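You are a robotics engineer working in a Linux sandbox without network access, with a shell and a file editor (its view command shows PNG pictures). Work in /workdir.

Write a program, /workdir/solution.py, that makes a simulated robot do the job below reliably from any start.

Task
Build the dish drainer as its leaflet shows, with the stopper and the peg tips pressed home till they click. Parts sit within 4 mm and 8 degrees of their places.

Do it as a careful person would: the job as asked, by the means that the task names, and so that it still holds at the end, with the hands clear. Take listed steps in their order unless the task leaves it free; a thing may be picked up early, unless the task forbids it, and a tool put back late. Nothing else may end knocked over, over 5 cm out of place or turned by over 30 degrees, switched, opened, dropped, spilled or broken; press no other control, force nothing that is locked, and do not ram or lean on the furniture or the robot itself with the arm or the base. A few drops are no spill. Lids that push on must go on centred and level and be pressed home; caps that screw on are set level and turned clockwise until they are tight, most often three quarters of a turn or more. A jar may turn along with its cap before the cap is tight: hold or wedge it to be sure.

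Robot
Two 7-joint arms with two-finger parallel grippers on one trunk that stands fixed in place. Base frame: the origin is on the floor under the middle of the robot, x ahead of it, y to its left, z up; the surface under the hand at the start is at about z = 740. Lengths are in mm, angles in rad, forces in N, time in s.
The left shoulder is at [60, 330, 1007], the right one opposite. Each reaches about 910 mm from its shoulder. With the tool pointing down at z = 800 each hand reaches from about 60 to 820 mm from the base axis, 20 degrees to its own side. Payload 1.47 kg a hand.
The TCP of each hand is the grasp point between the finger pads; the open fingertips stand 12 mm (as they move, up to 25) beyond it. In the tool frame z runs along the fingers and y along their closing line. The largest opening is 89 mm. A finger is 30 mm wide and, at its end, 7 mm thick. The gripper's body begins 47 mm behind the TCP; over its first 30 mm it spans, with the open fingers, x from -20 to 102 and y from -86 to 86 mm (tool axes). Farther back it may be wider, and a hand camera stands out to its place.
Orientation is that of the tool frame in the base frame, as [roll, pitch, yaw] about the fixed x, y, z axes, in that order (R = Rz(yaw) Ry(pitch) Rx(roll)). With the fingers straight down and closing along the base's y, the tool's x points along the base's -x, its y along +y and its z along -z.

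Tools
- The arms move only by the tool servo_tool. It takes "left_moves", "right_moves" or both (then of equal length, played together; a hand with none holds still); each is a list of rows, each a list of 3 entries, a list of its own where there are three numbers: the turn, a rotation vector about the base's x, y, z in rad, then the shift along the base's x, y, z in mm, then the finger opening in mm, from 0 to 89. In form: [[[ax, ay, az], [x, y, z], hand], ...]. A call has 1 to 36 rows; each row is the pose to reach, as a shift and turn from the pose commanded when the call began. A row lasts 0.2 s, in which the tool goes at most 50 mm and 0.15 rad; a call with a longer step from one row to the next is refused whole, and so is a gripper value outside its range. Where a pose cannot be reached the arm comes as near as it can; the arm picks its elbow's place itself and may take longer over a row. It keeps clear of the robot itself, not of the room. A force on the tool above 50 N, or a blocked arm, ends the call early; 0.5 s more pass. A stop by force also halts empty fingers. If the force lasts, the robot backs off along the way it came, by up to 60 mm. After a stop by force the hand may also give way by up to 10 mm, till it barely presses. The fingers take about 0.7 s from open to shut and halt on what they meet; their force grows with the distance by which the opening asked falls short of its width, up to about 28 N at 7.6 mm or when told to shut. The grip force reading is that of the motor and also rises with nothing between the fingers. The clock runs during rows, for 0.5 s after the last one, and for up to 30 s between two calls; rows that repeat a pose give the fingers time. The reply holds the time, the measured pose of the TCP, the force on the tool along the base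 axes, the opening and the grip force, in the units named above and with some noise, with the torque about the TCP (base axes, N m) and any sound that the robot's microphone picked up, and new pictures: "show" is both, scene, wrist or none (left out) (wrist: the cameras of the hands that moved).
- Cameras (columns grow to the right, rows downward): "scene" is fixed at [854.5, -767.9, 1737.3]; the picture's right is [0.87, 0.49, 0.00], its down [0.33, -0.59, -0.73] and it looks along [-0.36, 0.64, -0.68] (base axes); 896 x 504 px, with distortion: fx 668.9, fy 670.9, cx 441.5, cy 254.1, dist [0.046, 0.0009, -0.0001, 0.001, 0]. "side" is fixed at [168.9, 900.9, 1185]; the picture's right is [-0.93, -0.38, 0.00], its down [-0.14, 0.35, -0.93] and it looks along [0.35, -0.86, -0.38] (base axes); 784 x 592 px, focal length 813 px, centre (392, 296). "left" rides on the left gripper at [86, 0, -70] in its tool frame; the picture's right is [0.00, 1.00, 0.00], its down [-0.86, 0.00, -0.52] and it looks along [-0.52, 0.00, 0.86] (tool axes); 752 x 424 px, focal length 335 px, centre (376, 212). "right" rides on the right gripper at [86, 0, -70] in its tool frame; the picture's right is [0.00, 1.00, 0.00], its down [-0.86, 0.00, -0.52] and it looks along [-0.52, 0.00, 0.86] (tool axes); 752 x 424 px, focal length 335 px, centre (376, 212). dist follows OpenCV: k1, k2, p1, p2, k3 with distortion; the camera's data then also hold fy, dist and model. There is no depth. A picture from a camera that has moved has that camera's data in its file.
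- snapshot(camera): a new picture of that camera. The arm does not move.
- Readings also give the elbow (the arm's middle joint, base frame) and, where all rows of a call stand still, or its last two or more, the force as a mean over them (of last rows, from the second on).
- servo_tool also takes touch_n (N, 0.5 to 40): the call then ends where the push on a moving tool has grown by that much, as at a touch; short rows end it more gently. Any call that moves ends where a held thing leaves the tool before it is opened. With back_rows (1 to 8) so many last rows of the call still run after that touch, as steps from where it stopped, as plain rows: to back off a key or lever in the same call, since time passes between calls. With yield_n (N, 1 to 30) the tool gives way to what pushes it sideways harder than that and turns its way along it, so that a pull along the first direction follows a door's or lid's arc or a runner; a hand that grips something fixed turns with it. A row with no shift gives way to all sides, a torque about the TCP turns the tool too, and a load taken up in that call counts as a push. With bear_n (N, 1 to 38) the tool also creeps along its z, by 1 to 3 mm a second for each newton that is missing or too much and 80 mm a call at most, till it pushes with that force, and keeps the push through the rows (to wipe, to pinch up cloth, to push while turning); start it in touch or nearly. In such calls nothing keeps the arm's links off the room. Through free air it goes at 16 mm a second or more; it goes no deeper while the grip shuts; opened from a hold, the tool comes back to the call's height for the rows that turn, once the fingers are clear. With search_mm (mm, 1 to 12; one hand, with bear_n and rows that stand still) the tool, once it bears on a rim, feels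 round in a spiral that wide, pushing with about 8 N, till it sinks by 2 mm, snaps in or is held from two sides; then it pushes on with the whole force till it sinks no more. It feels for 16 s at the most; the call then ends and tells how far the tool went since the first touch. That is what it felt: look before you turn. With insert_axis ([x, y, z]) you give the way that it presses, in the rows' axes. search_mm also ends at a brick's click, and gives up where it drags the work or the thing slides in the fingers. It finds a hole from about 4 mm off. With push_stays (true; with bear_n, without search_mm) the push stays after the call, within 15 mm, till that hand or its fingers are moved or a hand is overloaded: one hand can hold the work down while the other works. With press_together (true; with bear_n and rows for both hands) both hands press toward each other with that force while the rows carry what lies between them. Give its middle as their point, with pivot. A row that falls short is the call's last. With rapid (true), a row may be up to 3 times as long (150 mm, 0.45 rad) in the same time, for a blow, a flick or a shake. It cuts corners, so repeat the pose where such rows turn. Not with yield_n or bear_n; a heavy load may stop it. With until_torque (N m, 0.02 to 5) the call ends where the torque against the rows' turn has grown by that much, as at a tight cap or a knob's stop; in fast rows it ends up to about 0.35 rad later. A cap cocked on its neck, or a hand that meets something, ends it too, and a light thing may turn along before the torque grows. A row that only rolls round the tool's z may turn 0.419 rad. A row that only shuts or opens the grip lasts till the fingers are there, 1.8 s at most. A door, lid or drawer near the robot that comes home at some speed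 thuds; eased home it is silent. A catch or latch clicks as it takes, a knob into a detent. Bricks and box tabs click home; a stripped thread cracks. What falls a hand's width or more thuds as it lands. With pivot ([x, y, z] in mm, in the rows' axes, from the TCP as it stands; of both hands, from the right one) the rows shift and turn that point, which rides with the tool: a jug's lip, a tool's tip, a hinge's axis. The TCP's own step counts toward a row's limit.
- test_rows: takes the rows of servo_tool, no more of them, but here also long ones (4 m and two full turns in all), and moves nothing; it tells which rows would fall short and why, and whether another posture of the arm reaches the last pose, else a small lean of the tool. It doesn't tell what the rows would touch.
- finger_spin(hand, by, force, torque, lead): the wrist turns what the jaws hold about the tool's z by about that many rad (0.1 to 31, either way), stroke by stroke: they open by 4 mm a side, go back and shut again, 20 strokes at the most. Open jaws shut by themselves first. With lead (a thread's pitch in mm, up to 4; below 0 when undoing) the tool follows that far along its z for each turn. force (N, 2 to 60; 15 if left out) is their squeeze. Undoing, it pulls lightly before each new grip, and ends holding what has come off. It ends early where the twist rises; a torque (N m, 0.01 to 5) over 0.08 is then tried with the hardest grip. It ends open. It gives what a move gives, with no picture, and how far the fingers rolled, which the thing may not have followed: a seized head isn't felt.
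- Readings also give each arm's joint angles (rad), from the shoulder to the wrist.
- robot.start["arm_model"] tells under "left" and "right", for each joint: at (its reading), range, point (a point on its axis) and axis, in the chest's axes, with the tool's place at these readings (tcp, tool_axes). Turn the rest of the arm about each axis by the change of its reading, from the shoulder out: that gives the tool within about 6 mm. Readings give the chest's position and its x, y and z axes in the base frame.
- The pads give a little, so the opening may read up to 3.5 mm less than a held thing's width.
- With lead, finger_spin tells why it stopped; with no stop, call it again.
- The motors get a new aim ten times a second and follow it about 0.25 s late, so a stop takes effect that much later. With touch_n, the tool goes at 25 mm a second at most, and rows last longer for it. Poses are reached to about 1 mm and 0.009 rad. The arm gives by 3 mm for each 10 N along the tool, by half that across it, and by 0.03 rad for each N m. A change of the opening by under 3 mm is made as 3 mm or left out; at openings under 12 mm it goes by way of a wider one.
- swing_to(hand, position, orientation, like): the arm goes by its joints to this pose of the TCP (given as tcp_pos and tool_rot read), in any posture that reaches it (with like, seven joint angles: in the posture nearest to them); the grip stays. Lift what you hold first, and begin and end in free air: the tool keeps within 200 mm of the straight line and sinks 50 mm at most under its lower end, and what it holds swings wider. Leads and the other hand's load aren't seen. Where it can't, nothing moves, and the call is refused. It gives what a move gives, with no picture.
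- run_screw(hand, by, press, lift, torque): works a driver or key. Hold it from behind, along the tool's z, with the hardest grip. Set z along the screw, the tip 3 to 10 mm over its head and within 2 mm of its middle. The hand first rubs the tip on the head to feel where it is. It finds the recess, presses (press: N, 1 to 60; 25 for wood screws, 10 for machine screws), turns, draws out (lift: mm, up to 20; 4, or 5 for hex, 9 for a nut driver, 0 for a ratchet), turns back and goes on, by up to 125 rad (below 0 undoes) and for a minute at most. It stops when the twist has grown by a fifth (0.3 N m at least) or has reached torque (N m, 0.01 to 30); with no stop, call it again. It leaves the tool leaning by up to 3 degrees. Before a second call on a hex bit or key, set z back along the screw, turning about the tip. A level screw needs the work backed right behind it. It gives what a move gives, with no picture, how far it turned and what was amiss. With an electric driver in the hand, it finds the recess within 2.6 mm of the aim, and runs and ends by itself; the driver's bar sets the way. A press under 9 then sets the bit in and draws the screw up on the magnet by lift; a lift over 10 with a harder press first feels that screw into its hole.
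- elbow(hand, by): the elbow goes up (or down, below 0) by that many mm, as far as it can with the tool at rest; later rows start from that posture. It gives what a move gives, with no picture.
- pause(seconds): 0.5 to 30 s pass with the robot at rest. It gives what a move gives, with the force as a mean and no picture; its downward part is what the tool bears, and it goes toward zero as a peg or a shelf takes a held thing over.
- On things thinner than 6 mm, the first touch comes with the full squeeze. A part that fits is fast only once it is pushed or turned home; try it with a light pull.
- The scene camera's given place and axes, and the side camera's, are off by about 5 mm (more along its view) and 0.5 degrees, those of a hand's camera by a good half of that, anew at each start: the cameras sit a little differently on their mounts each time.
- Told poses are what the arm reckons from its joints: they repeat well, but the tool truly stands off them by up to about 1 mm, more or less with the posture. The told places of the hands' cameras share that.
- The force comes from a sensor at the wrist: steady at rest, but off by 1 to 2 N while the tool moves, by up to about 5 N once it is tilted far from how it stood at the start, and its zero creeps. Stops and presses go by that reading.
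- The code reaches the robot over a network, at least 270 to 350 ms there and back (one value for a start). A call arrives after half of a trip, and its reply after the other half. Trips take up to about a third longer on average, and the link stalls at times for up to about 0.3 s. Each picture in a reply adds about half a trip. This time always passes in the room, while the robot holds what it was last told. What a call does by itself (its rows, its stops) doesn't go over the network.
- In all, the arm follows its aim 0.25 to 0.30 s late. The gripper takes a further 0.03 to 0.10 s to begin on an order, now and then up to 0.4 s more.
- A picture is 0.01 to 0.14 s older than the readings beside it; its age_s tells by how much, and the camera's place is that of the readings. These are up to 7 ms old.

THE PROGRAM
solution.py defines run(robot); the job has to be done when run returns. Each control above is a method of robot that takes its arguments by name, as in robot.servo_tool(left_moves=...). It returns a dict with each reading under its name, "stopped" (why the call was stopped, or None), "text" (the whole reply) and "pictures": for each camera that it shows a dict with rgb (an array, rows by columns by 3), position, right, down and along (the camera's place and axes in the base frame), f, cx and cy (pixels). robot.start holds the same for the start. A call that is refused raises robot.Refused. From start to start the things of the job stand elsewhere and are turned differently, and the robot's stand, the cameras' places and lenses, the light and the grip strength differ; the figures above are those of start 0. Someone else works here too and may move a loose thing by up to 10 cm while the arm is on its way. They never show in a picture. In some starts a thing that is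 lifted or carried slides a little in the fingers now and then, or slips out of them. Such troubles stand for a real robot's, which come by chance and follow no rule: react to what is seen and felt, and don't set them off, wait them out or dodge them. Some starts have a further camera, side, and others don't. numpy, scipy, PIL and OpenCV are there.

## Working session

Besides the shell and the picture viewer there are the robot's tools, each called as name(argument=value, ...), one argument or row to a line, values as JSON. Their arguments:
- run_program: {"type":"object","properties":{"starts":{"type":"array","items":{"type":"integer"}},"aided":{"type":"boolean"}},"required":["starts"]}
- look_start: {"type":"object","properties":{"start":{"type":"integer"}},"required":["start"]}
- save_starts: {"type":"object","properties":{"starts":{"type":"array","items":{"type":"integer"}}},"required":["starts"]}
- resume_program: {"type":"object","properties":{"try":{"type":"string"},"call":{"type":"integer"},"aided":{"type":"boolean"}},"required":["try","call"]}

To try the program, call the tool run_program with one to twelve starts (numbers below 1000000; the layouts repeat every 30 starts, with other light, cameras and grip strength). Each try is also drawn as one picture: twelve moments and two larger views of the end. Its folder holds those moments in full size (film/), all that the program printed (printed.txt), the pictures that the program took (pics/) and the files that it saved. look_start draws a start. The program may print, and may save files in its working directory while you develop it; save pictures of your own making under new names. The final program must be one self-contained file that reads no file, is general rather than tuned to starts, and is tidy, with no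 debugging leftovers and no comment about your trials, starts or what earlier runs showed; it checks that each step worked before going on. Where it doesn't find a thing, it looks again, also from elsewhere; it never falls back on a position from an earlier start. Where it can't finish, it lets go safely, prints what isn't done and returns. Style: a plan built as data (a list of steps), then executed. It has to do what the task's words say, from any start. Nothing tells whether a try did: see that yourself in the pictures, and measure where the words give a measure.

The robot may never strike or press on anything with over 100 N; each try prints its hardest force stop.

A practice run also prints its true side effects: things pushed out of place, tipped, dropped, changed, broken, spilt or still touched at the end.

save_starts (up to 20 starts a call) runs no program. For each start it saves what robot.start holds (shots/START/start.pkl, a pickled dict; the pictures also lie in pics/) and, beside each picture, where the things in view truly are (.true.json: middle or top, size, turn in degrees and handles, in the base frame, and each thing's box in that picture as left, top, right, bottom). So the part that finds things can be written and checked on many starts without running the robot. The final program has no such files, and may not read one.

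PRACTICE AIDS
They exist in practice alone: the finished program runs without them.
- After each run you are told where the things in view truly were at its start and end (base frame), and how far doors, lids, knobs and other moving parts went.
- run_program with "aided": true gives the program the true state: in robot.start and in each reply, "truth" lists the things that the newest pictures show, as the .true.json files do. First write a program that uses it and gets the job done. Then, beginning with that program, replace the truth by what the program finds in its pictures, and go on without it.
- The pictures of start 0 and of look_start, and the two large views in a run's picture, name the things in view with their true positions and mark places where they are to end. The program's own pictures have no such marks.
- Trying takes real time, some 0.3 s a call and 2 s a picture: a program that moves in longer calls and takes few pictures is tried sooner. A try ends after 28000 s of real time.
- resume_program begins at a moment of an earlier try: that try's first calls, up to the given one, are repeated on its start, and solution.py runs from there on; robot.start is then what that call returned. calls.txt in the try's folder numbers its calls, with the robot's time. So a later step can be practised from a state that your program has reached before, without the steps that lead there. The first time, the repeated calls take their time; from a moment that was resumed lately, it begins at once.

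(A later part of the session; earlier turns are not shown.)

```bash
cd /workdir && cat src/00_head.py src/10_geometry.py src/20_parts.py
```

```text
"""Builds the dish drainer in the order of its leaflet.

The hand cameras find the parts by matching edge models, and are themselves calibrated
on the tray. PLAN lists the steps. For each, a grasp is chosen that is in reach and clear
of everything, the part is picked up, measured in the fingers together with its place,
pushed home by feel, and looked at once more. Lengths are in mm, angles in rad, forces in N.
"""
import copy
import math
from contextlib import suppress
from dataclasses import dataclass, field, replace
from functools import cached_property
from itertools import islice, product

import cv2
import numpy as np
from scipy import fft
from scipy.spatial.transform import Rotation

TABLE_Z = 740.0
DEG = math.pi / 180


# ---------------------------------------------------------------- geometry

AHEAD, SIDEWAYS, UP = np.eye(3)


def pose(position=(0, 0, 0), rotation=None):
    """A rigid motion as a 4 x 4 matrix."""
    T = np.eye(4)
    T[:3, 3] = position
    if rotation is not None:
        T[:3, :3] = rotation
    return T


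def turn(x=0.0, y=0.0, z=0.0):
    """The pose that turns by a rotation vector."""
    return pose(rotation=Rotation.from_rotvec([x, y, z]).as_matrix())


def shift(x=0.0, y=0.0, z=0.0):
    return pose((x, y, z))


def upright(x, y, z, yaw=0.0):
    return shift(x, y, z) @ turn(z=yaw)


def inverse(T):
    return pose(-T[:3, :3].T @ T[:3, 3], T[:3, :3].T)


def apply(T, points):
    return np.asarray(points, float) @ T[:3, :3].T + T[:3, 3]


def rotvec(T):
    return Rotation.from_matrix(T[:3, :3]).as_rotvec()


def twist(six):
    """The pose of a shift and a rotation vector."""
    return shift(*six[:3]) @ turn(*six[3:])


def untwist(T):
    return np.r_[T[:3, 3], rotvec(T)]


def yaw_of(T):
    return math.atan2(T[1, 0], T[0, 0])


def lean_of(T):
    return math.acos(min(1.0, max(-1.0, T[2, 2])))


def norm(v):
    return float(np.linalg.norm(v))


def unit(v):
    return v / np.maximum(np.linalg.norm(v, axis=-1, keepdims=True), 1e-9)


def wrap(angle, period=2 * math.pi):
    return (angle + period / 2) % period - period / 2


def circle(radius, z, x=0.0, y=0.0, n=24):
    a = np.arange(n) * 2 * math.pi / n
    return np.c_[x + radius * np.cos(a), y + radius * np.sin(a), np.full(n, float(z))]


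def oblong(half_x, half_y, z, corner=0.0, x=0.0, y=0.0):
    """A level rectangle with round corners, anticlockwise from above."""
    points = []
    for k, (sx, sy) in enumerate([(1, 1), (-1, 1), (-1, -1), (1, -1)]):
        for a in (np.linspace(0, 1, 5) if corner else [0.5]):
            a = (k + a) * math.pi / 2
            points.append([x + sx * (half_x - corner) + corner * math.cos(a),
                           y + sy * (half_y - corner) + corner * math.sin(a), z])
    return np.array(points, float)


def lathe(profile, x=0.0, y=0.0):
    return np.vstack([circle(r, z, x, y) for r, z in profile])


class Box:
    """A solid box, for clearances and for what hides what."""

    def __init__(self, T, half):
        self.T, self.half = T, np.asarray(half, float)

    @staticmethod
    def between(low, high):
        low, high = np.asarray(low, float), np.asarray(high, float)
        return Box(pose((low + high) / 2), np.abs(high - low) / 2)

    @staticmethod
    def along(a, b, half):
        """A square bar from one point to another."""
        way = unit(b - a)
        axis = unit(np.cross(UP, way) + (1e-6, 0, 0))
        return Box(shift(*(a + b) / 2) @ turn(*axis * math.acos(way[2])), (half, half, norm(b - a) / 2))

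    def moved(self, T):
        return Box(T @ self.T, self.half)

    def local(self, points):
        return (points - self.T[:3, 3]) @ self.T[:3, :3]

    def distance(self, points):
        """Signed distance of each point from the surface."""
        d = np.abs(self.local(points)) - self.half
        return np.linalg.norm(np.maximum(d, 0), axis=-1) + np.minimum(d.max(axis=-1), 0)

    def hides(self, eye, points, margin=0.0):
        """Which of the points have this box between them and the eye."""
        start = self.local(eye)
        ray = self.local(points) - start
        ray[np.abs(ray) < 1e-9] = 1e-9
        a, b = (-self.half - margin - start) / ray, (self.half + margin - start) / ray
        enter, leave = np.minimum(a, b).max(axis=-1), np.maximum(a, b).min(axis=-1)
        return (enter < leave) & (leave > 0) & (enter < 1 - (2 + 2 * margin) / np.linalg.norm(ray, axis=-1))

    def skin(self, step):
        """Points spread over the surface."""
        axes = [np.linspace(-h, h, max(2, math.ceil(2 * h / step) + 1)) for h in self.half]
        grid = np.stack(np.meshgrid(*axes), -1).reshape(-1, 3)
        return apply(self.T, grid[(np.abs(grid) > self.half - 1e-6).any(axis=1)])


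def lowest(boxes, T):
    """The height of the lowest corner of boxes that ride on a pose."""
    return min(box.T[2, 3] - np.abs(box.T[2, :3]) @ box.half for box in (box.moved(T) for box in boxes))


# ---------------------------------------------------------------- the hand's shape

PAD_HALF = 15.0
FINGERS_DOWN = turn(x=math.pi)


def fingertip(opening):
    """How far the fingertips stand beyond the TCP; they swing on 55 mm links."""
    return math.sqrt(55 ** 2 - (opening / 2 - 9) ** 2) - 30


def tilt_of(tool):
    """By how many degrees the fingers are tilted from straight down; the camera side rises with the tilt."""
    return math.degrees(math.atan2(tool[2, 0], -tool[2, 2]))


def finger_boxes(opening):
    tip, side = fingertip(opening), opening / 2
    boxes = []
    for s in (-1, 1):
        boxes += [Box.between((-PAD_HALF, s * side, tip - 38), (PAD_HALF, s * (side + 7), tip)),
                  Box.between((-PAD_HALF, s * (side + 6), tip - 42), (PAD_HALF, s * (side + 13), tip - 7)),
                  Box.between((-PAD_HALF, s * (side + 2), -50), (PAD_HALF, s * (side + 19), tip - 36))]
    return boxes


def body_boxes(opening):
    tip, side = fingertip(opening), opening / 2
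    boxes = [Box.between((-24, -54, -100), (31, 54, -47)), Box.between((-40, -52, -165), (40, 52, -100)),
             Box.between((-58, -20, -124), (-30, 20, -84)), Box.between((35, -8, -126), (88, 8, -88)),
             Box.between((74, -15, -101), (111, 15, -63)), Box.between((-55, -55, -300), (55, 55, -165))]
    for s in (-1, 1):
        boxes += [Box.between((-9, s * side, -88), (9, s * (side + 32), tip - 46)),
                  Box.between((-9, s * side, -88), (9, s * (0.8 * side + 54), 1.8 * tip - 80))]
    return boxes


# ---------------------------------------------------------------- the things

@dataclass
class Edge:
    """An edge that a camera can see.

    style is "outline" (of convex pieces), "rim" (an anticlockwise loop on a face that looks
    towards facing), "line" (an open rim) or "wire". looks lists colours, each with +1 where
    the inside has more of it than the outside and -1 where it has less.
    """
    style: str
    pieces: list
    looks: tuple
    trust: float = 1.0
    radius: float = 0.0
    sunk: bool = False
    facing: tuple = (0, 0, 1)


@dataclass
class Grasp:
    """The tool's pose on a part. A usual grasp comes and goes along the part's axis, any other along the fingers."""
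    tool: np.ndarray
    width: float
    opening: float
    cost: float
    usual: bool = True

    def backed(self, by):
        return shift(z=by) @ self.tool if self.usual else self.tool @ shift(z=-by)


@dataclass
class Span:
    """Where a part can be pinched however it lies: along axis, or across it for a rod. The fingertips go depth past point."""
    point: tuple
    axis: tuple
    width: float
    depth: float
    rod: bool = False


@dataclass(eq=False)
class Kind:
    """A kind of thing; its frame stands in the middle of its foot.

    folds is its symmetry about z, 0 if round; a reversible thing is the same upside down.
    proof is the share of its edges that must be seen.
    """
    name: str
    edges: list
    solids: list
    folds: int
    grasps: list = field(default_factory=list)
    proof: float = 0.45
    reversible: bool = False
    spans: list = field(default_factory=list)

    def __post_init__(self):
        self.skin = np.vstack([box.T[:3, 3] for box in self.solids] + [box.skin(8) for box in self.solids])
        self.height = self.skin[:, 2].max()
        self.middle = shift(z=self.height / 2)
        self.flip = self.middle @ turn(y=math.pi) @ inverse(self.middle)
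        self.size = np.ptp(self.skin, axis=0).max()
        self.small = self.size < 30

    def turns(self):
        n = self.folds or 24
        return [turn(z=2 * math.pi * k / n) for k in range(n)]

    def lift(self, grasp):
        """How far the hand draws back to clear the thing, or rises to draw it out of its rack."""
        ends = apply(grasp.tool, [(x, 0, fingertip(grasp.width)) for x in (-PAD_HALF, PAD_HALF)])
        return max(self.height - ends[:, 2].min() + 10, 34) if grasp.usual else 40

    def odd_grasps(self, T, tilts=(0, 15, -15, 30, -30, 45, -40, 60), depths=(0, 5)):
        """Grasps from above of a thing at any pose, clear of the table and of the thing itself."""
        grasps = []
        for span, side, deeper in product(self.spans, (1, -1), depths):
            axis = side * T[:3, :3] @ span.axis
            closing = np.cross(UP, axis) if span.rod else axis
            if norm(closing[:2]) < (0.3 if span.rod else 0.85):
                continue
            closing = unit(closing)
            faces = [np.cross(closing, axis)] if span.rod else [face for face in T[:3, :3].T if abs(face @ closing) < 0.5]
            top = max(faces + [-face for face in faces], key=lambda face: face[2])
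            frame = pose(apply(T, span.point), np.c_[np.cross(closing, top), closing, top])
            cost = 1 + norm(span.point - self.middle[:3, 3]) / 40 - deeper / 5 + 3 * abs(closing[2])
            for grasp in pinches(-span.depth - deeper, span.width, 13, tilts, cost=cost):
                tool = frame @ grasp.tool
                sunk = TABLE_Z + 0.3 - lowest(finger_boxes(span.width) + finger_boxes(grasp.opening), tool)
                tool = shift(z=max(sunk, 0)) @ tool
                own = apply(inverse(tool) @ T, self.skin)
                shut = span.width * (1.42 if span.rod else 1) + 3
                if (sunk < 1.5 and -50 < tilt_of(tool) < 75 and lowest(body_boxes(grasp.opening), tool) > TABLE_Z + 4
                        and all(box.distance(own).min() > 0 for box in finger_boxes(shut) + body_boxes(shut))):
                    grasps.append(Grasp(inverse(T) @ tool, grasp.width, grasp.opening, grasp.cost + slant(tilt_of(tool)) / 3, usual=False))
        return grasps

    def laid_flat(self, T):
        """The nearest pose in which the thing stands or lies square on a level floor."""
        up = T[2, :3]
        axes = np.eye(3) if self.folds else np.array([UP, unit(up * (1, 1, 0))])
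        axis = axes[np.abs(axes @ up).argmax()]
        swing = Rotation.align_vectors([up], [axis * np.sign(axis @ up)])[0]
        return T @ self.middle @ pose(rotation=swing.as_matrix()) @ inverse(self.middle)

    def rests(self):
        """Poses on the floor in many attitudes, the lowest first."""
        points, rests = np.vstack([p for edge in self.edges for p in edge.pieces]), []
        for lean in np.linspace(0, math.pi / 2, 5) if self.reversible else np.linspace(0, math.pi, 9):
            ways = max(1, 2 * round(4 * math.sin(lean))) if self.folds else 1
            for k in range(ways):
                T = turn(y=lean) @ turn(z=k * math.pi / ways)
                rests.append(shift(z=max(e.radius for e in self.edges) - apply(T, points)[:, 2].min()) @ T)
        return sorted(rests, key=lambda T: (T @ self.middle)[2, 3])


BRIGHT, DARK = (("light", 1),), (("light", -1),)
TEAL, RED, WOOD = (("teal", 1),), (("red", 1),), (("wood", 1),)
PALE = (("light", 1), ("wood", -1), ("light", -0.5))


def block(half_x, half_y, low, high, corner=0.0):
    return np.vstack([oblong(half_x, half_y, z, corner) for z in (low, high)])


def post(half_x, half_y, low, high, x=0.0, y=0.0):
    return Box.between((x - half_x, y - half_y, low), (x + half_x, y + half_y, high))


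def walls(half_x, half_y, thick, high):
    return ([post(thick / 2, half_y, 0, high, x=s * (half_x - thick / 2)) for s in (-1, 1)]
            + [post(half_x, thick / 2, 0, high, y=s * (half_y - thick / 2)) for s in (-1, 1)])


def slant(tilt):
    """The cost of a tilt of the tool."""
    return tilt / 20 if tilt > 0 else -tilt / 10


def pinches(floor, width, spare, tilts, x=0.0, heading=0.0, cost=0.0):
    """Grasps about the upright line at x, with the fingers' lowest corner at height floor."""
    grasps = []
    for tilt in tilts:
        side = math.copysign(1, tilt)
        corner = (x - side * (PAD_HALF - 13 * min(abs(tilt) / 45, 1)), 0, floor)
        tool = (turn(z=heading) @ shift(*corner) @ turn(y=-tilt * DEG) @ FINGERS_DOWN
                @ shift(side * PAD_HALF, 0, -fingertip(width)))
        grasps.append(Grasp(tool, width, width + spare, cost + slant(tilt)))
    return grasps


def hoop_wire(n):
    a = np.linspace(0, math.pi, n)
    return np.vstack([(50, 0, 3), np.c_[50 * np.cos(a), 0 * a, 55.3 + 42.3 * np.sin(a)], (-50, 0, 3)])


def wire_boxes(points, radius):
    return [Box(shift(*(a + b) / 2) @ turn(y=-math.atan2(b[2] - a[2], b[0] - a[0])),
                (norm(b - a) / 2 + 1, radius, radius + 0.5)) for a, b in zip(points, points[1:])]


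def printed(points):
    """Points of the leaflet, given across it and up its slope."""
    return np.array([(u, v * math.cos(60 * DEG), v * math.sin(60 * DEG)) for u, v in points])


FLOOR = 4.8
RAIL_X, RAIL_Y, PIN_X = -67.5, 50.0, 96.0
HOLES = [(k - 2.5) * 29.0 for k in range(6)]
SOCKETS = [(74.5, y) for y in (72.0, 0.0, -72.0)]
DRAIN, SEAT = (140.6, -62.0), (140.5, 42.0)
PINS = [(RAIL_X + x, y) for x in (-PIN_X, PIN_X) for y in (-RAIL_Y, RAIL_Y)]
TILTS = (0, 10, 20, 30, 40, 50, -12, -25)

TRAY = Kind(
    "tray",
    [Edge("outline", [block(180, 110.3, 0, 20.5, 8)], DARK, trust=0.3)]
    + [Edge("outline", [lathe([(4.1, 5), (4.1, 16), (3.3, 18)], *p)], BRIGHT) for p in PINS]
    + [Edge("rim", [circle(6.25, 25.6, *p)], DARK) for p in SOCKETS]
    + [Edge("rim", [circle(10.65, 26.7, *p)], BRIGHT, trust=0.5) for p in SOCKETS]
    + [Edge("rim", [circle(8.95, 10.2, *DRAIN)], DARK), Edge("rim", [circle(13.1, 10.2, *DRAIN)], BRIGHT, trust=0.5),
       Edge("rim", [oblong(32, 57.8, 13.5, 0, *SEAT)], BRIGHT, trust=0.3)],
    walls(180, 110, 5, 21) + [post(180, 110, 0, FLOOR), post(13, 13, 0, 10, *DRAIN)] + [wall.moved(shift(*SEAT)) for wall in walls(32, 58, 3.4, 13)]
    + [post(4, 4, 0, 19, *p) for p in PINS] + [post(10.5, 10.5, 0, 27, *p) for p in SOCKETS],
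    folds=1)

STOPPER = Kind(
    "stopper",
    [Edge("outline", [lathe([(8, 0), (8.7, 5.5)]), lathe([(13, 5.5), (13, 8.6)]), lathe([(7, 8.6), (7, 22), (5.6, 23.4)])], RED)],
    [post(13, 13, 0, 8.6), post(7, 7, 0, 23.4)],
    folds=0, grasps=pinches(10.5, 14, 14, TILTS), spans=[Span((0, 0, z), UP, 14, 4, rod=True) for z in (15, 20)])

RAIL = Kind(
    "rail",
    [Edge("outline", [block(105, 10, 0, 20)], WOOD, trust=0.4)]
    + [Edge("rim", [circle(4.3 if abs(x) == PIN_X else 3.5, 10 + 10 * s, x)[::s]], DARK, facing=(0, 0, s))
       for x in (-PIN_X, *HOLES, PIN_X) for s in (1, -1)],
    [post(105, 10, 0, 20)],
    folds=2, reversible=True, grasps=sum((pinches(4, 20, 14, (0, 15, 30, -15), x=x, cost=abs(x) / 15) for x in (0, -30, 30)), []),
    spans=[Span((x, 0, 10), axis, 20, 6) for x in (-75, -50, 0, 50, 75) for axis in (SIDEWAYS, UP)])

HOOP = Kind(
    "hoop",
    [Edge("wire", [hoop_wire(25)], PALE, radius=3.05)]
    + [Edge("line", [s * circle(1.9, 0, 50)[np.arange(-4, 5)]], PALE, facing=(s, 0, 0)) for s in (-1, 1)],
    wire_boxes(hoop_wire(7), 3),
    folds=2, grasps=pinches(69, 6, 8, (0, 15, 30), x=36), proof=0.4,
    spans=[Span((x, 0, z), axis, 6, 2.2, rod=axis is UP) for x in (-50, 50) for z in (16, 38) for axis in (UP, AHEAD)]
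    + [Span((0, 0, 97), AHEAD, 6, 2.2, rod=True)])

HOLDER = Kind(
    "holder",
    [Edge("outline", [np.vstack([block(54, 28, 0, 99.8, 4), oblong(53.4, 27.4, 100.4, 3.4)])], PALE, trust=0.5),
     Edge("rim", [oblong(51.5, 25.3, 100, 2.7)], DARK)]
    + [Edge("rim", [circle(1.75, 2 + 2 * s, x + dx, y, n=12)[::s]], DARK, sunk=s > 0, facing=(0, 0, s))
       for x in (-35.3, 0, 35.3) for dx in (-5, 5) for y in (-11.3, 0, 11.3) for s in (1, -1)],
    walls(54, 28, 2.7, 100),
    folds=2, grasps=pinches(70, 56, 18, TILTS)
    + pinches(78, 2.7, 14, (0, 20, 30, 40, 50), heading=math.pi / 2, cost=3.0), proof=0.4,
    spans=[Span((x, 0, z), SIDEWAYS, 56, 8) for x in (-38, 38) for z in (18, 50, 82)]
    + [Span((x, y, 92), AHEAD, 2.7, 5) for x in (-52.65, 52.65) for y in (-8, 8)])
for wall_pinch in HOLDER.grasps[len(TILTS):]:
    wall_pinch.tool = shift(x=52.65) @ wall_pinch.tool

DIVIDER = Kind(
    "divider",
    [Edge("outline", [block(24, 1.5, 0, 112)], TEAL)],
    [post(24, 1.5, 0, 112)],
    folds=2, reversible=True, grasps=pinches(90, 3, 13, (0, 15, -12)) + pinches(99, 48, 12, (0, 10, 20, 30, 40), heading=math.pi / 2, cost=2.0),
    spans=[Span((0, 0, z), AHEAD, 48, 1.1) for z in (16, 36, 56, 76, 96)]
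    + [Span((x, 0, z), SIDEWAYS, 3, 4) for x in (-14, 14) for z in (16, 96)])

PEG = Kind(
    "peg",
    [Edge("outline", [lathe([(5, 0), (6, 1), (6, 102)]), lathe([(4.5, 102), (4.5, 114), (3.6, 115)])],
          (("wood", 1), ("light", 1), ("light", -0.5)))],
    [post(6, 6, 0, 115)],
    folds=0, grasps=pinches(70, 12, 14, TILTS), proof=0.4, spans=[Span((0, 0, z), UP, 12, 5, rod=True) for z in (14, 35, 60, 85)])

TIP = Kind(
    "tip",
    [Edge("outline", [lathe([(9, 0), (9, 15.3), (7.8, 18.5), (5.3, 20.2), (1, 21)])], TEAL),
     Edge("rim", [circle(4.6, 0)[::-1]], DARK, facing=-UP)],
    [post(9, 9, 0, 21)],
    folds=0, grasps=pinches(3, 18, 14, TILTS), spans=[Span((0, 0, z), UP, 18, 7, rod=True) for z in (8, 13)])

RACK_HOLES = [36 * (k - 2.5) for k in range(6)]
HOOP_RACK = Kind(
    "hoop rack",
    [Edge("outline", [block(105, 10, 0, 20) + (0, y, 0) for y in (-50, 50)] + [block(105, 45, 0, 4)], WOOD, trust=0.4)]
    + [Edge("rim", [oblong(105, 10, 20, y=y)], WOOD + BRIGHT, trust=0.4) for y in (-50, 50)]
    + [Edge("rim", [circle(3.5, 20, x, y, n=12)], DARK) for x in RACK_HOLES for y in (-50, 50)],
    [post(105, 10, 0, 20, y=-50), post(105, 10, 0, 20, y=50), post(105, 60, 0, 5)],
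    folds=2)

BLOCK_HOLES, BLOCK_SLOTS = (-90, -45, 0), (44, 89)
PEG_BLOCK = Kind(
    "peg block",
    [Edge("outline", [block(113, 35, 0, 25)], WOOD), Edge("rim", [oblong(113, 35, 25)], WOOD + BRIGHT, trust=0.5)]
    + [Edge("rim", [circle(6.3, 25, x)], DARK, trust=0.5) for x in BLOCK_HOLES],
    [post(113, 35, 0, 25)],
    folds=2)

LEAFLET_FACE = (0, -math.sin(60 * DEG), math.cos(60 * DEG))
LEAFLET = Kind(
    "leaflet",
    [Edge("rim", [printed(p)], DARK, facing=LEAFLET_FACE)
     for p in ([(45, 17.5), (157, 17.5), (157, 86), (45, 86)], [(-197.5, 222), (-129.5, 196), (-106.5, 225), (-171.5, 248)])]
    + [Edge("line", [printed([(-165.5, 52), (-68.5, 18), (-35.5, 55)])], DARK, facing=LEAFLET_FACE)]
    + [Edge("line", [printed([(u, 131), (u + 70, 107), (u + 90, 135)])], DARK, facing=LEAFLET_FACE)
       for u in (-196.5, -95.5, 5.5, 106)],
    [Box(turn(x=60 * DEG) @ shift(0, 150, -4), (212, 158, 6)), post(150, 75, 0, 110, y=140), post(212, 100, 0, 4, y=100)],
    folds=1, proof=0.4)

RACKED = {
    HOOP_RACK: [(HOOP, upright(x, 0, 4, math.pi / 2)) for x in RACK_HOLES],
    PEG_BLOCK: [(PEG, upright(x, 0, 4)) for x in BLOCK_HOLES] + [(DIVIDER, upright(x, 0, 4, math.pi / 2)) for x in BLOCK_SLOTS],
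}


class Thing:
    """A thing in the room. It moves along with its host: a rack, the tray, another part or a hand."""

    def __init__(self, kind, T, host=None):
        self.kind, self.host = kind, host
        self.T = T

    @property
    def T(self):
        return self.host.T @ self.local if self.host else self.local

    @T.setter
    def T(self, T):
        self.local = twist(untwist(inverse(self.host.T) @ T if self.host else T))

    def attach(self, host):
        T, self.host = self.T, host
        self.T = T

    def stands(self):
        return lean_of(self.T) < (15 if self.kind.small else 5) * DEG

    def middle(self):
        return (self.T @ self.kind.middle)[:3, 3]

    def boxes(self):
        T = self.T
        return [b.moved(T) for b in self.kind.solids]
```

```bash
cd /workdir && cat src/30_vision.py src/40_hand.py
```

```text
# ---------------------------------------------------------------- vision

COLOURS = {"light": (1 / 3, 1 / 3, 1 / 3), "teal": (-1, 0.55, 0.45), "red": (0.8, -0.5, -0.3), "wood": (0.7, 0.3, -1)}
PIXEL_ERROR = 1.0


def look_up(image, uv, how=cv2.INTER_LINEAR):
    uv = (uv - 0.5).astype(np.float32)
    return cv2.remap(image, uv[..., 0], uv[..., 1], how, borderMode=cv2.BORDER_REPLICATE)


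class Camera:
    def __init__(self, T, f, centre):
        self.T, self.f, self.centre = T, f, np.asarray(centre, float)

    def project(self, points):
        """Pixels and depths of points."""
        q = (points - self.T[:3, 3]) @ self.T[:3, :3]
        return self.centre + self.f * q[..., :2] / np.maximum(q[..., 2:], 1.0), q[..., 2]

    def slopes(self, points):
        """How the pixels change as the points move: n x 2 x 3."""
        uv, depth = self.project(points)
        R = self.T[:3, :3]
        return (self.f * R.T[None, :2] - (uv - self.centre)[..., None] * R[:, 2]) / depth[:, None, None]

    def trace(self, edge, T, step=3.0):
        """Points along an edge as it is seen from here, and their outward normals in the picture."""
        eye, found = self.T[:3, 3], []
        pieces = [apply(T, p) for p in edge.pieces]
        if edge.style in ("rim", "line") and unit(eye - pieces[0].mean(axis=0)) @ T[:3, :3] @ edge.facing < 0.25:
            return np.zeros((0, 3)), np.zeros((0, 2))
        pixels = [self.project(p)[0].astype(np.float32) for p in pieces]
        for k, (points, uv) in enumerate(zip(pieces, pixels)):
            order = cv2.convexHull(uv, returnPoints=False)[:, 0] if edge.style == "outline" else np.arange(len(uv))[::-1]
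            if edge.style in ("outline", "rim"):
                order = np.r_[order, order[0]]
            points, uv = points[order], uv[order]
            depth = np.maximum(self.project(points)[1], 1.0)
            run = np.r_[0, np.cumsum(np.linalg.norm(np.diff(uv, axis=0), axis=1))]
            n = int(np.clip(run[-1] / step, 8, 240))
            at = (np.arange(n) + 0.5) * run[-1] / n
            i = np.clip(np.searchsorted(run, at) - 1, 0, len(run) - 2)
            t = (at - run[i]) / np.maximum(run[i + 1] - run[i], 1e-9)
            t = t * depth[i] / (t * depth[i] + (1 - t) * depth[i + 1])
            X = points[i] + (points[i + 1] - points[i]) * t[:, None]
            normals = unit(uv[i + 1] - uv[i])[:, ::-1] * (1, -1)
            if edge.style == "wire":
                out = unit(np.cross(points[i + 1] - points[i], X - eye)) * edge.radius
                out *= np.sign(((self.project(X + out)[0] - self.project(X)[0]) * normals).sum(axis=1))[:, None]
                X, normals = np.vstack([X + out, X - out]), np.vstack([normals, -normals])
            for other in pixels[:k] + pixels[k + 1:]:
                hull = cv2.convexHull(other)
                keep = np.array([cv2.pointPolygonTest(hull, (u, v), True) < -1 for u, v in self.project(X)[0]], bool)
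                X, normals = X[keep], normals[keep]
            found.append((X, normals))
        return np.vstack([f[0] for f in found]), np.vstack([f[1] for f in found])


class View(Camera):
    """A hand camera's picture. Its place follows the hand's calibration."""

    def __init__(self, hand, picture):
        self.hand, self.tool = hand, hand.T
        self.f, self.centre = picture["f"], np.array([picture["cx"], picture["cy"]])
        self.blinds = [b.moved(hand.T) for b in finger_boxes(hand.opening) + body_boxes(hand.opening)[:1]] + hand.other.boxes()
        rgb = np.asarray(picture["rgb"], np.float32)[..., :3]
        self.size = np.array(rgb.shape[1::-1])
        few = rgb[::4, ::4].reshape(-1, 3)
        grey = few[(np.ptp(few, axis=1) < 0.25 * few.max(axis=1)) & (few.max(axis=1) < 245) & (few.min(axis=1) > 40)]
        self.rgb = rgb * (grey.mean() / grey.mean(axis=0)) if len(grey) > 500 else rgb
        self.cache, self.open = {}, np.ones(rgb.shape[:2], np.float32)

    @property
    def T(self):
        return self.tool @ self.hand.mount

    def ignoring(self, things):
        """This view with the edges of known things blotted out."""
        view = copy.copy(self)
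        view.cache, view.open = {}, self.open.copy()
        for thing in things:
            for _, X, _, _ in self.samples(thing.kind, thing.T, []):
                for u, v in self.project(X)[0]:
                    cv2.circle(view.open, (int(u), int(v)), 2, 0.0, -1)
        return view

    def channel(self, colour):
        """The picture in one colour, and the slope per pixel at which an edge begins to count."""
        if colour not in self.cache:
            image = cv2.GaussianBlur(self.rgb @ np.float32(COLOURS[colour]), (0, 0), 0.7)
            grain = np.median(np.abs(image[::3, 2:] - image[::3, :-2])) / 2
            self.cache[colour] = image, max(2.5, 5 * float(grain))
        return self.cache[colour]

    def gradient(self, colour, blur, uv):
        """The direction in which a colour grows at these pixels: of length 1 at a clear edge, shorter elsewhere."""
        if (colour, blur) not in self.cache:
            image, least = self.channel(colour)
            dy, dx = np.gradient(cv2.GaussianBlur(image, (0, 0), blur))
            scale = np.sqrt(dx ** 2 + dy ** 2 + (2.5 * least / blur) ** 2)
            self.cache[colour, blur] = np.uint8(np.dstack([dx, dy]) * (self.open / scale)[..., None] * 127 + 128.5)
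        return (np.float32(look_up(self.cache[colour, blur], uv)) - 128) / 127

    def sees(self, points, hiding=()):
        uv, depth = self.project(points)
        seen = (depth > 20) & (uv > 4).all(axis=-1) & (uv < self.size - 4).all(axis=-1)
        if seen.any():
            eye, low, high = self.T[:3, 3], uv[seen].min(axis=0), uv[seen].max(axis=0)
            for box in list(hiding) + self.blinds:
                middle, far = self.project(box.T[:3, 3])
                size = norm(box.half) + 2
                spread = 2.5 * self.f * size / max(far - size, 1e-3)
                if (middle + spread > low).all() and (middle - spread < high).all():
                    seen[seen] = ~box.hides(eye, points[seen], 0.7)
        return seen

    def samples(self, kind, T, hiding):
        """The visible edge points of a thing: (looks, points, normals, trust) for each sort of edge."""
        sorts = {}
        for edge in kind.edges:
            X, normals = self.trace(edge, T)
            sorts.setdefault((edge.looks, edge.sunk), []).append((X, normals, np.full(len(X), edge.trust)))
        found = []
        for (looks, sunk), parts in sorts.items():
            X, normals, trust = (np.concatenate(p) for p in zip(*parts))
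            seen = self.sees(X, hiding + [b.moved(T) for b in kind.solids if sunk])
            if seen.any():
                found.append((looks, X[seen], normals[seen], trust[seen]))
        return found

    def nearest_edges(self, looks, points, normals, reach):
        """For each point, how far out along its normal the picture has an edge, and how clear that is (0 to 1)."""
        offsets = np.arange(-reach - 1, reach + 1.1, 0.5)
        lines = self.project(points)[0][:, None] + normals[:, None] * offsets[:, None]
        along = (normals[:, ::-1] * (1, -1))[:, None]
        slope = 0
        for colour, sign in looks:
            image, least = self.channel(colour)
            profile = sum(look_up(image, lines + k * along, cv2.INTER_CUBIC) for k in (-1, 0, 1)) / 3
            slope = np.maximum(slope, sign * (profile[:, :-2] - profile[:, 2:]) / least)
        left, mid, right, offsets = slope[:, :-2], slope[:, 1:-1], slope[:, 2:], offsets[2:-2]
        peaks = np.where((mid >= left) & (mid > right), mid, 0) * look_up(self.open, lines[:, 2:-2])
        best = np.arange(len(points)), (peaks * np.exp(-(offsets / reach) ** 2)).argmax(axis=1)
        fine = 0.25 * (left[best] - right[best]) / np.minimum(left[best] - 2 * mid[best] + right[best], -1e-6)
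        return offsets[best[1]] + np.clip(fine, -0.3, 0.3), peaks[best] ** 2 / (1 + peaks[best] ** 2)


@dataclass
class Fit:
    """support is the share of the model's edges that the pictures bear out, ends that of the edges that run across them."""
    T: np.ndarray
    support: float = 0.0
    ends: float = 0.0
    count: int = 0

    def merit(self):
        return self.support * self.count / (self.count + 20)

    def gain(self):
        """A measure that favours the pose which explains the most."""
        return self.count * (self.support - 0.35)

    def proves(self, kind, leniency=1.0):
        return self.count >= 10 and self.support * leniency >= kind.proof

    def disproves(self, kind, leniency=1.0):
        return self.count >= 20 and self.support * leniency < kind.proof


def motion_slopes(slopes, points, frame):
    """How pixels change with a twist of the points in a frame: n x 2 x 6."""
    g = slopes @ frame[:3, :3]
    return np.concatenate([g, np.cross(apply(inverse(frame), points)[:, None], g)], axis=-1)


def rough_twist(kind, T, views, sigma, frame, hiding):
    """The twist, among many drawn within sigma, that lays the model best on the pictures' edges."""
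    sets = []
    for view in views:
        for looks, X, normals, trust in view.samples(kind, T, hiding):
            few = slice(None, None, 1 + len(X) // 150)
            X, normals = X[few], normals[few]
            sets.append((view, looks, view.project(X)[0], motion_slopes(view.slopes(X), X, frame), normals, trust[few]))
    best, random = np.zeros(6), np.random.default_rng(0)
    total = sum(s[5].sum() for s in sets)
    for spread, blur, count in ((1.2, 2.5, 1500), (0.5, 2.5, 400), (0.3, 1.2, 400), (0.12, 1.2, 300)) if sets else ():
        tries = np.vstack([best, best + spread * sigma * random.standard_normal((count, 6))])
        score = -0.006 * ((tries / sigma) ** 2).sum(axis=1)
        for view, looks, uv, J, normals, trust in sets:
            pixels = np.float32(uv) + (np.float32(tries) @ np.float32(J).reshape(-1, 6).T).reshape(len(tries), -1, 2)
            match = 0
            for colour, sign in looks:
                growth = view.gradient(colour, blur, pixels) * np.float32(-sign * normals)
                match = np.maximum(match, growth[..., 0] + growth[..., 1])
            score += match ** 2 @ trust / total
        best = tries[score.argmax()]
    return best


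def fit(kind, T, views, sigma, frame=None, hiding=(), mount_sigma=None):
    """Refine a pose on the pictures' edges; sigma is the doubt about it, as a twist in frame.

    With mount_sigma the camera's place on the hand is refined along with it.
    """
    frame, hiding = T if frame is None else frame, list(hiding)
    hand, mount = views[0].hand, views[0].hand.mount
    doubt = np.maximum(np.r_[sigma, 0.3, np.zeros(6) if mount_sigma is None else mount_sigma], 1e-5)
    x = np.zeros(13)
    if mount_sigma is None:
        x[:6] = rough_twist(kind, T, views, doubt[:6], frame, hiding)
    for reach in (4.0, 3.0, 2.0, 2.0) if mount_sigma is None else (12.0, 9.0, 6.0, 4.0, 3.0, 2.0, 2.0):
        now, rows = frame @ twist(x[:6]) @ inverse(frame) @ T, []
        for view in views:
            for looks, X, normals, trust in view.samples(kind, now, hiding):
                offset, clear = view.nearest_edges(looks, X, normals, reach)
                slopes = normals[:, None] @ view.slopes(X)
                J = np.c_[motion_slopes(slopes, X, frame @ twist(x[:6]))[:, 0], np.ones(len(X)),
                          -motion_slopes(slopes, X, view.T)[:, 0]]
                rows.append((J, offset - x[6], clear, trust, normals[:, 1] ** 4))
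        if not rows:
            return Fit(T)
        J, miss, clear, trust, across = (np.concatenate(r) for r in zip(*rows))
        change = np.zeros(13)
        for scale in np.linspace(reach, max(reach / 4, 0.6), 5):
            weight = trust * clear / (1 + ((miss - J @ change) / scale) ** 2) ** 2 / PIXEL_ERROR ** 2
            change = np.linalg.solve(J.T @ (J * weight[:, None]) + np.diag(doubt ** -2), J.T @ (weight * miss) - x / doubt ** 2)
        x += change
        if mount_sigma is not None:
            hand.mount = mount @ twist(x[7:])
    borne = trust * clear * np.exp(-((miss - J @ change) / 1.5) ** 2)
    return Fit(frame @ twist(x[:6]) @ inverse(frame) @ T, borne.sum() / trust.sum(), borne @ across / (trust @ across + 1e-9), len(miss))


class Survey:
    """Pictures laid onto level planes over a part of the table, to search them for things."""

    def __init__(self, views, low, high, cell=2.5):
        self.views, self.cell = views, cell
        self.xs, self.ys = np.arange(low[0], high[0], cell), np.arange(low[1], high[1], cell)
        self.shape = tuple(fft.next_fast_len(len(a) + int(230 / cell)) for a in (self.xs, self.ys))
        self.planes, self.spectra = {}, {}

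    def plane(self, z):
        """For each view, the homography from cells at height z to pixels, and the cells that it sees."""
        if z not in self.planes:
            X = np.stack(np.broadcast_arrays(self.xs[::3, None], self.ys[::3], z), -1)
            cells = np.array([[0, self.cell, self.xs[0]], [self.cell, 0, self.ys[0]], [0, 0, z], [0, 0, 1]])
            self.planes[z] = []
            for view in self.views:
                lens = np.array([[view.f, 0, view.centre[0] - 0.5], [0, view.f, view.centre[1] - 0.5], [0, 0, 1]])
                self.planes[z].append((view, lens @ inverse(view.T)[:3] @ cells, view.sees(X)))
        return self.planes[z]

    def spectrum(self, colour, z):
        """The spectrum of the edge directions at height z, as complex numbers."""
        if (colour, z) not in self.spectra:
            total, count, size = 0, 0, (len(self.ys), len(self.xs))
            for view, homography, seen in self.plane(z):
                image, least = view.channel(colour)
                if colour in ("teal", "red"):
                    image = np.maximum(image - 0.35 * view.channel("light")[0], 0) * 2
                flat = cv2.warpPerspective(cv2.GaussianBlur(image, (0, 0), 1.0), homography, size,
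                                           flags=cv2.INTER_LINEAR | cv2.WARP_INVERSE_MAP, borderMode=cv2.BORDER_REPLICATE)
                dx, dy = np.gradient(cv2.GaussianBlur(flat, (0, 0), 0.8))
                seen = cv2.resize(np.float32(seen), size) > 0.99
                total = total + seen * cv2.warpPerspective(view.open, homography, size, flags=cv2.INTER_LINEAR | cv2.WARP_INVERSE_MAP) * (dx + 1j * dy) / np.sqrt(dx ** 2 + dy ** 2 + (2 * least) ** 2)
                count = count + seen
            self.spectra[colour, z] = fft.fft2(np.complex64(total / np.maximum(count, 1)), self.shape)
        return self.spectra[colour, z]

    def search(self, kind, rest=np.eye(4), yaws=None):
        """Yields the likeliest poses of a thing that rests on the table like that, with their scores, best first."""
        above = Camera(shift(z=600) @ FINGERS_DOWN, 600.0, (0, 0))
        layers = {}
        for edge in kind.edges:
            X, normals = above.trace(edge, rest, step=2.0)
            if edge.sunk or not len(X):
                continue
            colour, sign = edge.looks[0]
            for (x, y, z), (u, v) in zip(X, normals):
                darker = sign * (u - 1j * v)
                mark = (x + 1j * y + 1.2 * darker, -darker / math.sqrt(len(X)))
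                layers.setdefault((colour, TABLE_Z + 10 * round(z / 10)), []).append(mark)
        layers = {key: np.array(marks).T for key, marks in layers.items()}
        weight = sum(np.abs(marks[1]).sum() for marks in layers.values())
        size = max(np.abs(marks[0]).max() for marks in layers.values())
        standing = lean_of(rest) < 0.1
        if yaws is None:
            span = 2 * math.pi / (max(kind.folds, 1) if standing else 1)
            yaws = [0.0] if standing and not kind.folds else np.arange(0, span, min(2 * self.cell / size, 0.3))
        best = np.zeros((len(self.xs), len(self.ys)), np.float32)
        best_yaw = np.zeros_like(best)
        for yaw in yaws:
            product = 0
            for key, marks in layers.items():
                where, normals = marks * np.exp(1j * yaw)
                stencil = np.zeros(self.shape, np.complex64)
                np.add.at(stencil, (np.rint(where.real / self.cell).astype(int), np.rint(where.imag / self.cell).astype(int)), normals)
                product = product + self.spectrum(*key) * fft.fft2(stencil).conj()
            score = fft.ifft2(product).real[:best.shape[0], :best.shape[1]] / weight
            best_yaw[score > best] = yaw
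            best = np.maximum(best, score)
        while best.max() > 0.15:
            i, j = np.unravel_index(best.argmax(), best.shape)
            yield best[i, j], upright(self.xs[i], self.ys[j], TABLE_Z, float(best_yaw[i, j])) @ rest
            best[np.hypot(self.xs[:, None] - self.xs[i], self.ys - self.ys[j]) < max(16, min(size / 2, 25))] = 0


# ---------------------------------------------------------------- the hands

class Trouble(Exception):
    """Something did not go as planned."""


def heading_of(tool):
    """The way a tool's camera side faces, from its closing line."""
    return math.atan2(tool[0, 1], -tool[1, 1])


def raised(T, by):
    return shift(z=by) @ T


class Hand:
    """An arm with its gripper and camera. T is the measured pose of its tool, aim the commanded one."""

    def __init__(self, robot, name, side):
        self.robot, self.name, self.side = robot, name, side
        start = robot.start
        self.shoulder = np.add(start["chest position"], start["arm_model"][name]["point"][0])
        self.heard, self.other = "", None
        self.read(start)
        self.aim, self.asked = self.T, min(self.opening, 89.0)
        camera = start["pictures"][name]
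        axes = Rotation.from_matrix(np.array([camera["right"], camera["down"], camera["along"]]).T)
        self.mount = inverse(self.T) @ pose(camera["position"], axes.as_matrix())
        self.home = upright(*self.shoulder + (250, 215 * side, 10), 40 * DEG * side) @ FINGERS_DOWN

    def read(self, reply):
        def reading(name):
            return np.array(reply[f"{self.name}_{name}"], float)

        self.T = pose(reading("tcp_pos"), Rotation.from_euler("xyz", reading("tool_rot")).as_matrix())
        self.opening, self.force = float(reading("opening")), reading("ft_force")
        self.elbow, joints = reading("elbow"), reading("joint angles")
        forearm = self.wrist(self.T) - self.elbow
        self.wound = max(abs(joints[0]), abs(joints[2])) > 1.45
        rough = math.atan2(forearm[1], forearm[0]) + self.side * joints[6]
        self.heading = rough + wrap(heading_of(self.T) - rough)
        self.heard += " " + str(reply.get("heard", ""))

    def boxes(self):
        return ([box.moved(self.T) for box in finger_boxes(self.opening) + body_boxes(self.opening)]
                + [Box.along(self.wrist(self.T), self.elbow, 55)])

    @staticmethod
    def wrist(tool):
        return apply(tool, (0, 0, -247))

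    def facing(self, point):
        x, y, _ = point - self.shoulder
        return math.atan2(y, x)

    def bearing(self, tool):
        return self.facing(self.wrist(tool))

    def spin(self, tool):
        """How far the wrist is wound from its middle."""
        return wrap(heading_of(tool) - self.bearing(tool))

    def reach(self, tool):
        """How far the arm is from being stretched, and from being folded up."""
        x, y, z = apply(inverse(tool), self.shoulder) + (0, 0, 247)
        span = math.hypot(math.hypot(x, y) - 76, z)
        return 644 - span, span - 235

    def within_reach(self, tool):
        """The nearest pose at the same height that the arm reaches with ease."""
        for _ in range(60):
            far, near = self.reach(tool)
            if min(far, near) > 8:
                break
            tool = shift(*unit((tool[:3, 3] - self.shoulder) * (1, 1, 0)) * math.copysign(5, far - near)) @ tool
        return tool

    def leg(self, start, heading, end):
        """The pose as a function of the share of the way, and the turn in all. The wrist never winds past its end."""
        swing = wrap(heading_of(end) - heading)
        if abs(swing) > 0.3:
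            swing = self.bearing(end) + self.spin(end) - heading
        lean = rotvec(inverse(start) @ turn(z=-swing) @ end)

        def at(share):
            rotation = (turn(z=share * swing) @ start @ turn(*share * lean))[:3, :3]
            return pose(start[:3, 3] + share * (end[:3, 3] - start[:3, 3]), rotation)

        return at, swing, abs(swing) + norm(lean)

    def poses(self, waypoints, step, start=None):
        """Poses along the waypoints, at most step apart: a list for each leg."""
        here, heading = (self.aim, self.heading) if start is None else (start, self.bearing(start) + self.spin(start))
        legs = []
        for there in waypoints:
            at, swing, angle = self.leg(here, heading, there)
            n = 1 + int((norm(there[:3, 3] - here[:3, 3]) + 110 * angle) / step)
            legs.append([at((k + 1) / n) for k in range(n)])
            here, heading = there, heading + swing
        return legs

    def rows(self, poses):
        return [[rotvec(T @ inverse(self.aim)).tolist(), (T[:3, 3] - self.aim[:3, 3]).tolist(), self.asked] for T in poses]

    def can_follow(self, waypoints):
        poses = sum(self.poses(waypoints, 200), [])
        rows, last = self.rows(poses), np.zeros(3)
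        for row in rows:
            axis = unit(np.array(row[0]))
            last = row[0] + axis * 2 * math.pi * round((last - row[0]) @ axis / (2 * math.pi))
            row[0] = last.tolist()
        return "fall short" not in self.robot.test_rows(**{f"{self.name}_moves": rows[:36]})["text"]

    def play(self, poses, **options):
        """One call of the servo. Tells whether it ran to its end."""
        reply = self.robot.servo_tool(**{f"{self.name}_moves": self.rows(poses)}, **options)
        self.read(reply)
        off = untwist(inverse(poses[-1]) @ self.T)
        if reply["stopped"] or "bear_n" in options or norm(off[:3]) > 3 or norm(off[3:]) > 0.03:
            self.aim = self.T
        else:
            self.aim = poses[-1] @ twist(0.2 * off) if norm(self.force) < 3 else poses[-1]
        return not reply["stopped"]

    def is_at(self, target):
        return norm(self.T[:3, 3] - target[:3, 3]) < 4 and norm(rotvec(inverse(target) @ self.T)) < 0.04

    def move(self, target, step=45.0):
        """Go straight to a pose through free air, easing in and out."""
        for _ in range(2):
            at, _, angle = self.leg(self.aim, self.heading, target)
            distance = norm(target[:3, 3] - self.aim[:3, 3])
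            calls = 1 + int(max(angle / 2.8, distance / (21 * step)))
            n = 1 + int(1.5 * max(distance / step, angle / 0.14) / calls)
            shares = np.minimum(np.arange(1, n + 2) / n, 1)
            for k in range(calls):
                if not self.play([at((k + s * s * (3 - 2 * s)) / calls) for s in shares]):
                    raise Trouble(f"the {self.name} hand was stopped on its way")
            if self.is_at(target):
                return
        raise Trouble(f"the {self.name} hand fell short of its aim")

    def feel(self, target, force, step=4.0):
        """Go slowly to a pose. Tells whether it got there without meeting this force."""
        at = self.leg(self.aim, self.heading, target)[0]
        n = min(36, 1 + int(norm(target[:3, 3] - self.aim[:3, 3]) / step))
        return self.play([at((k + 1) / n) for k in range(n)], touch_n=force)

    def press(self, force, **options):
        """Bear straight down with this force, and ease off again."""
        self.play([self.aim] * 7, bear_n=force, insert_axis=[0, 0, -1], **options)

    def grip(self, opening, at=None):
        self.asked = float(min(max(opening, 0), 89))
        self.play([self.aim if at is None else at] * 4)

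    def look(self):
        return View(self, self.robot.snapshot(camera=self.name)["pictures"][self.name])

    def viewpoint(self, target, distance, heading=0.0, tilt=0.0):
        """The tool pose from which the camera looks straight at a point."""
        tool = turn(z=heading) @ turn(y=-tilt) @ FINGERS_DOWN
        return shift(*target - apply(tool @ self.mount, (0, 0, distance))) @ tool

    def unwind(self):
        """At home, take the posture from which the most is in reach."""
        with suppress(self.robot.Refused):
            self.read(self.robot.swing_to(
                hand=self.name, position=self.home[:3, 3].tolist(), like=[-0.7, -0.3, 0, 2.15, 0, 1.25, 0],
                orientation=Rotation.from_matrix(self.home[:3, :3]).as_euler("xyz").tolist()))
        self.aim = self.home

    def clearance(self, tool, opening, cloud, load=()):
        """The least distance between a cloud of points and the hand, its load and its forearm at this pose."""
        local = apply(inverse(tool), cloud)
        boxes = finger_boxes(opening) + body_boxes(opening) + list(load)
        ahead = max(box.T[2, 3] + norm(box.half) for box in boxes)
        near = local[(np.abs(local[:, :2]) < 160).all(axis=1) & (local[:, 2] < ahead + 30)]
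        gap = min([40.0] + [box.distance(near).min() for box in boxes if len(near)])
        wrist = self.wrist(tool)
        high, arm = cloud[cloud[:, 2] > min(wrist[2], self.shoulder[2]) - 110] - wrist, self.shoulder - wrist
        if len(high):
            along = np.clip(high @ arm / (arm @ arm), 0, 1)
            gap = min(gap, np.linalg.norm(high - along[:, None] * arm, axis=1).min() - 65)
        return float(gap)
```

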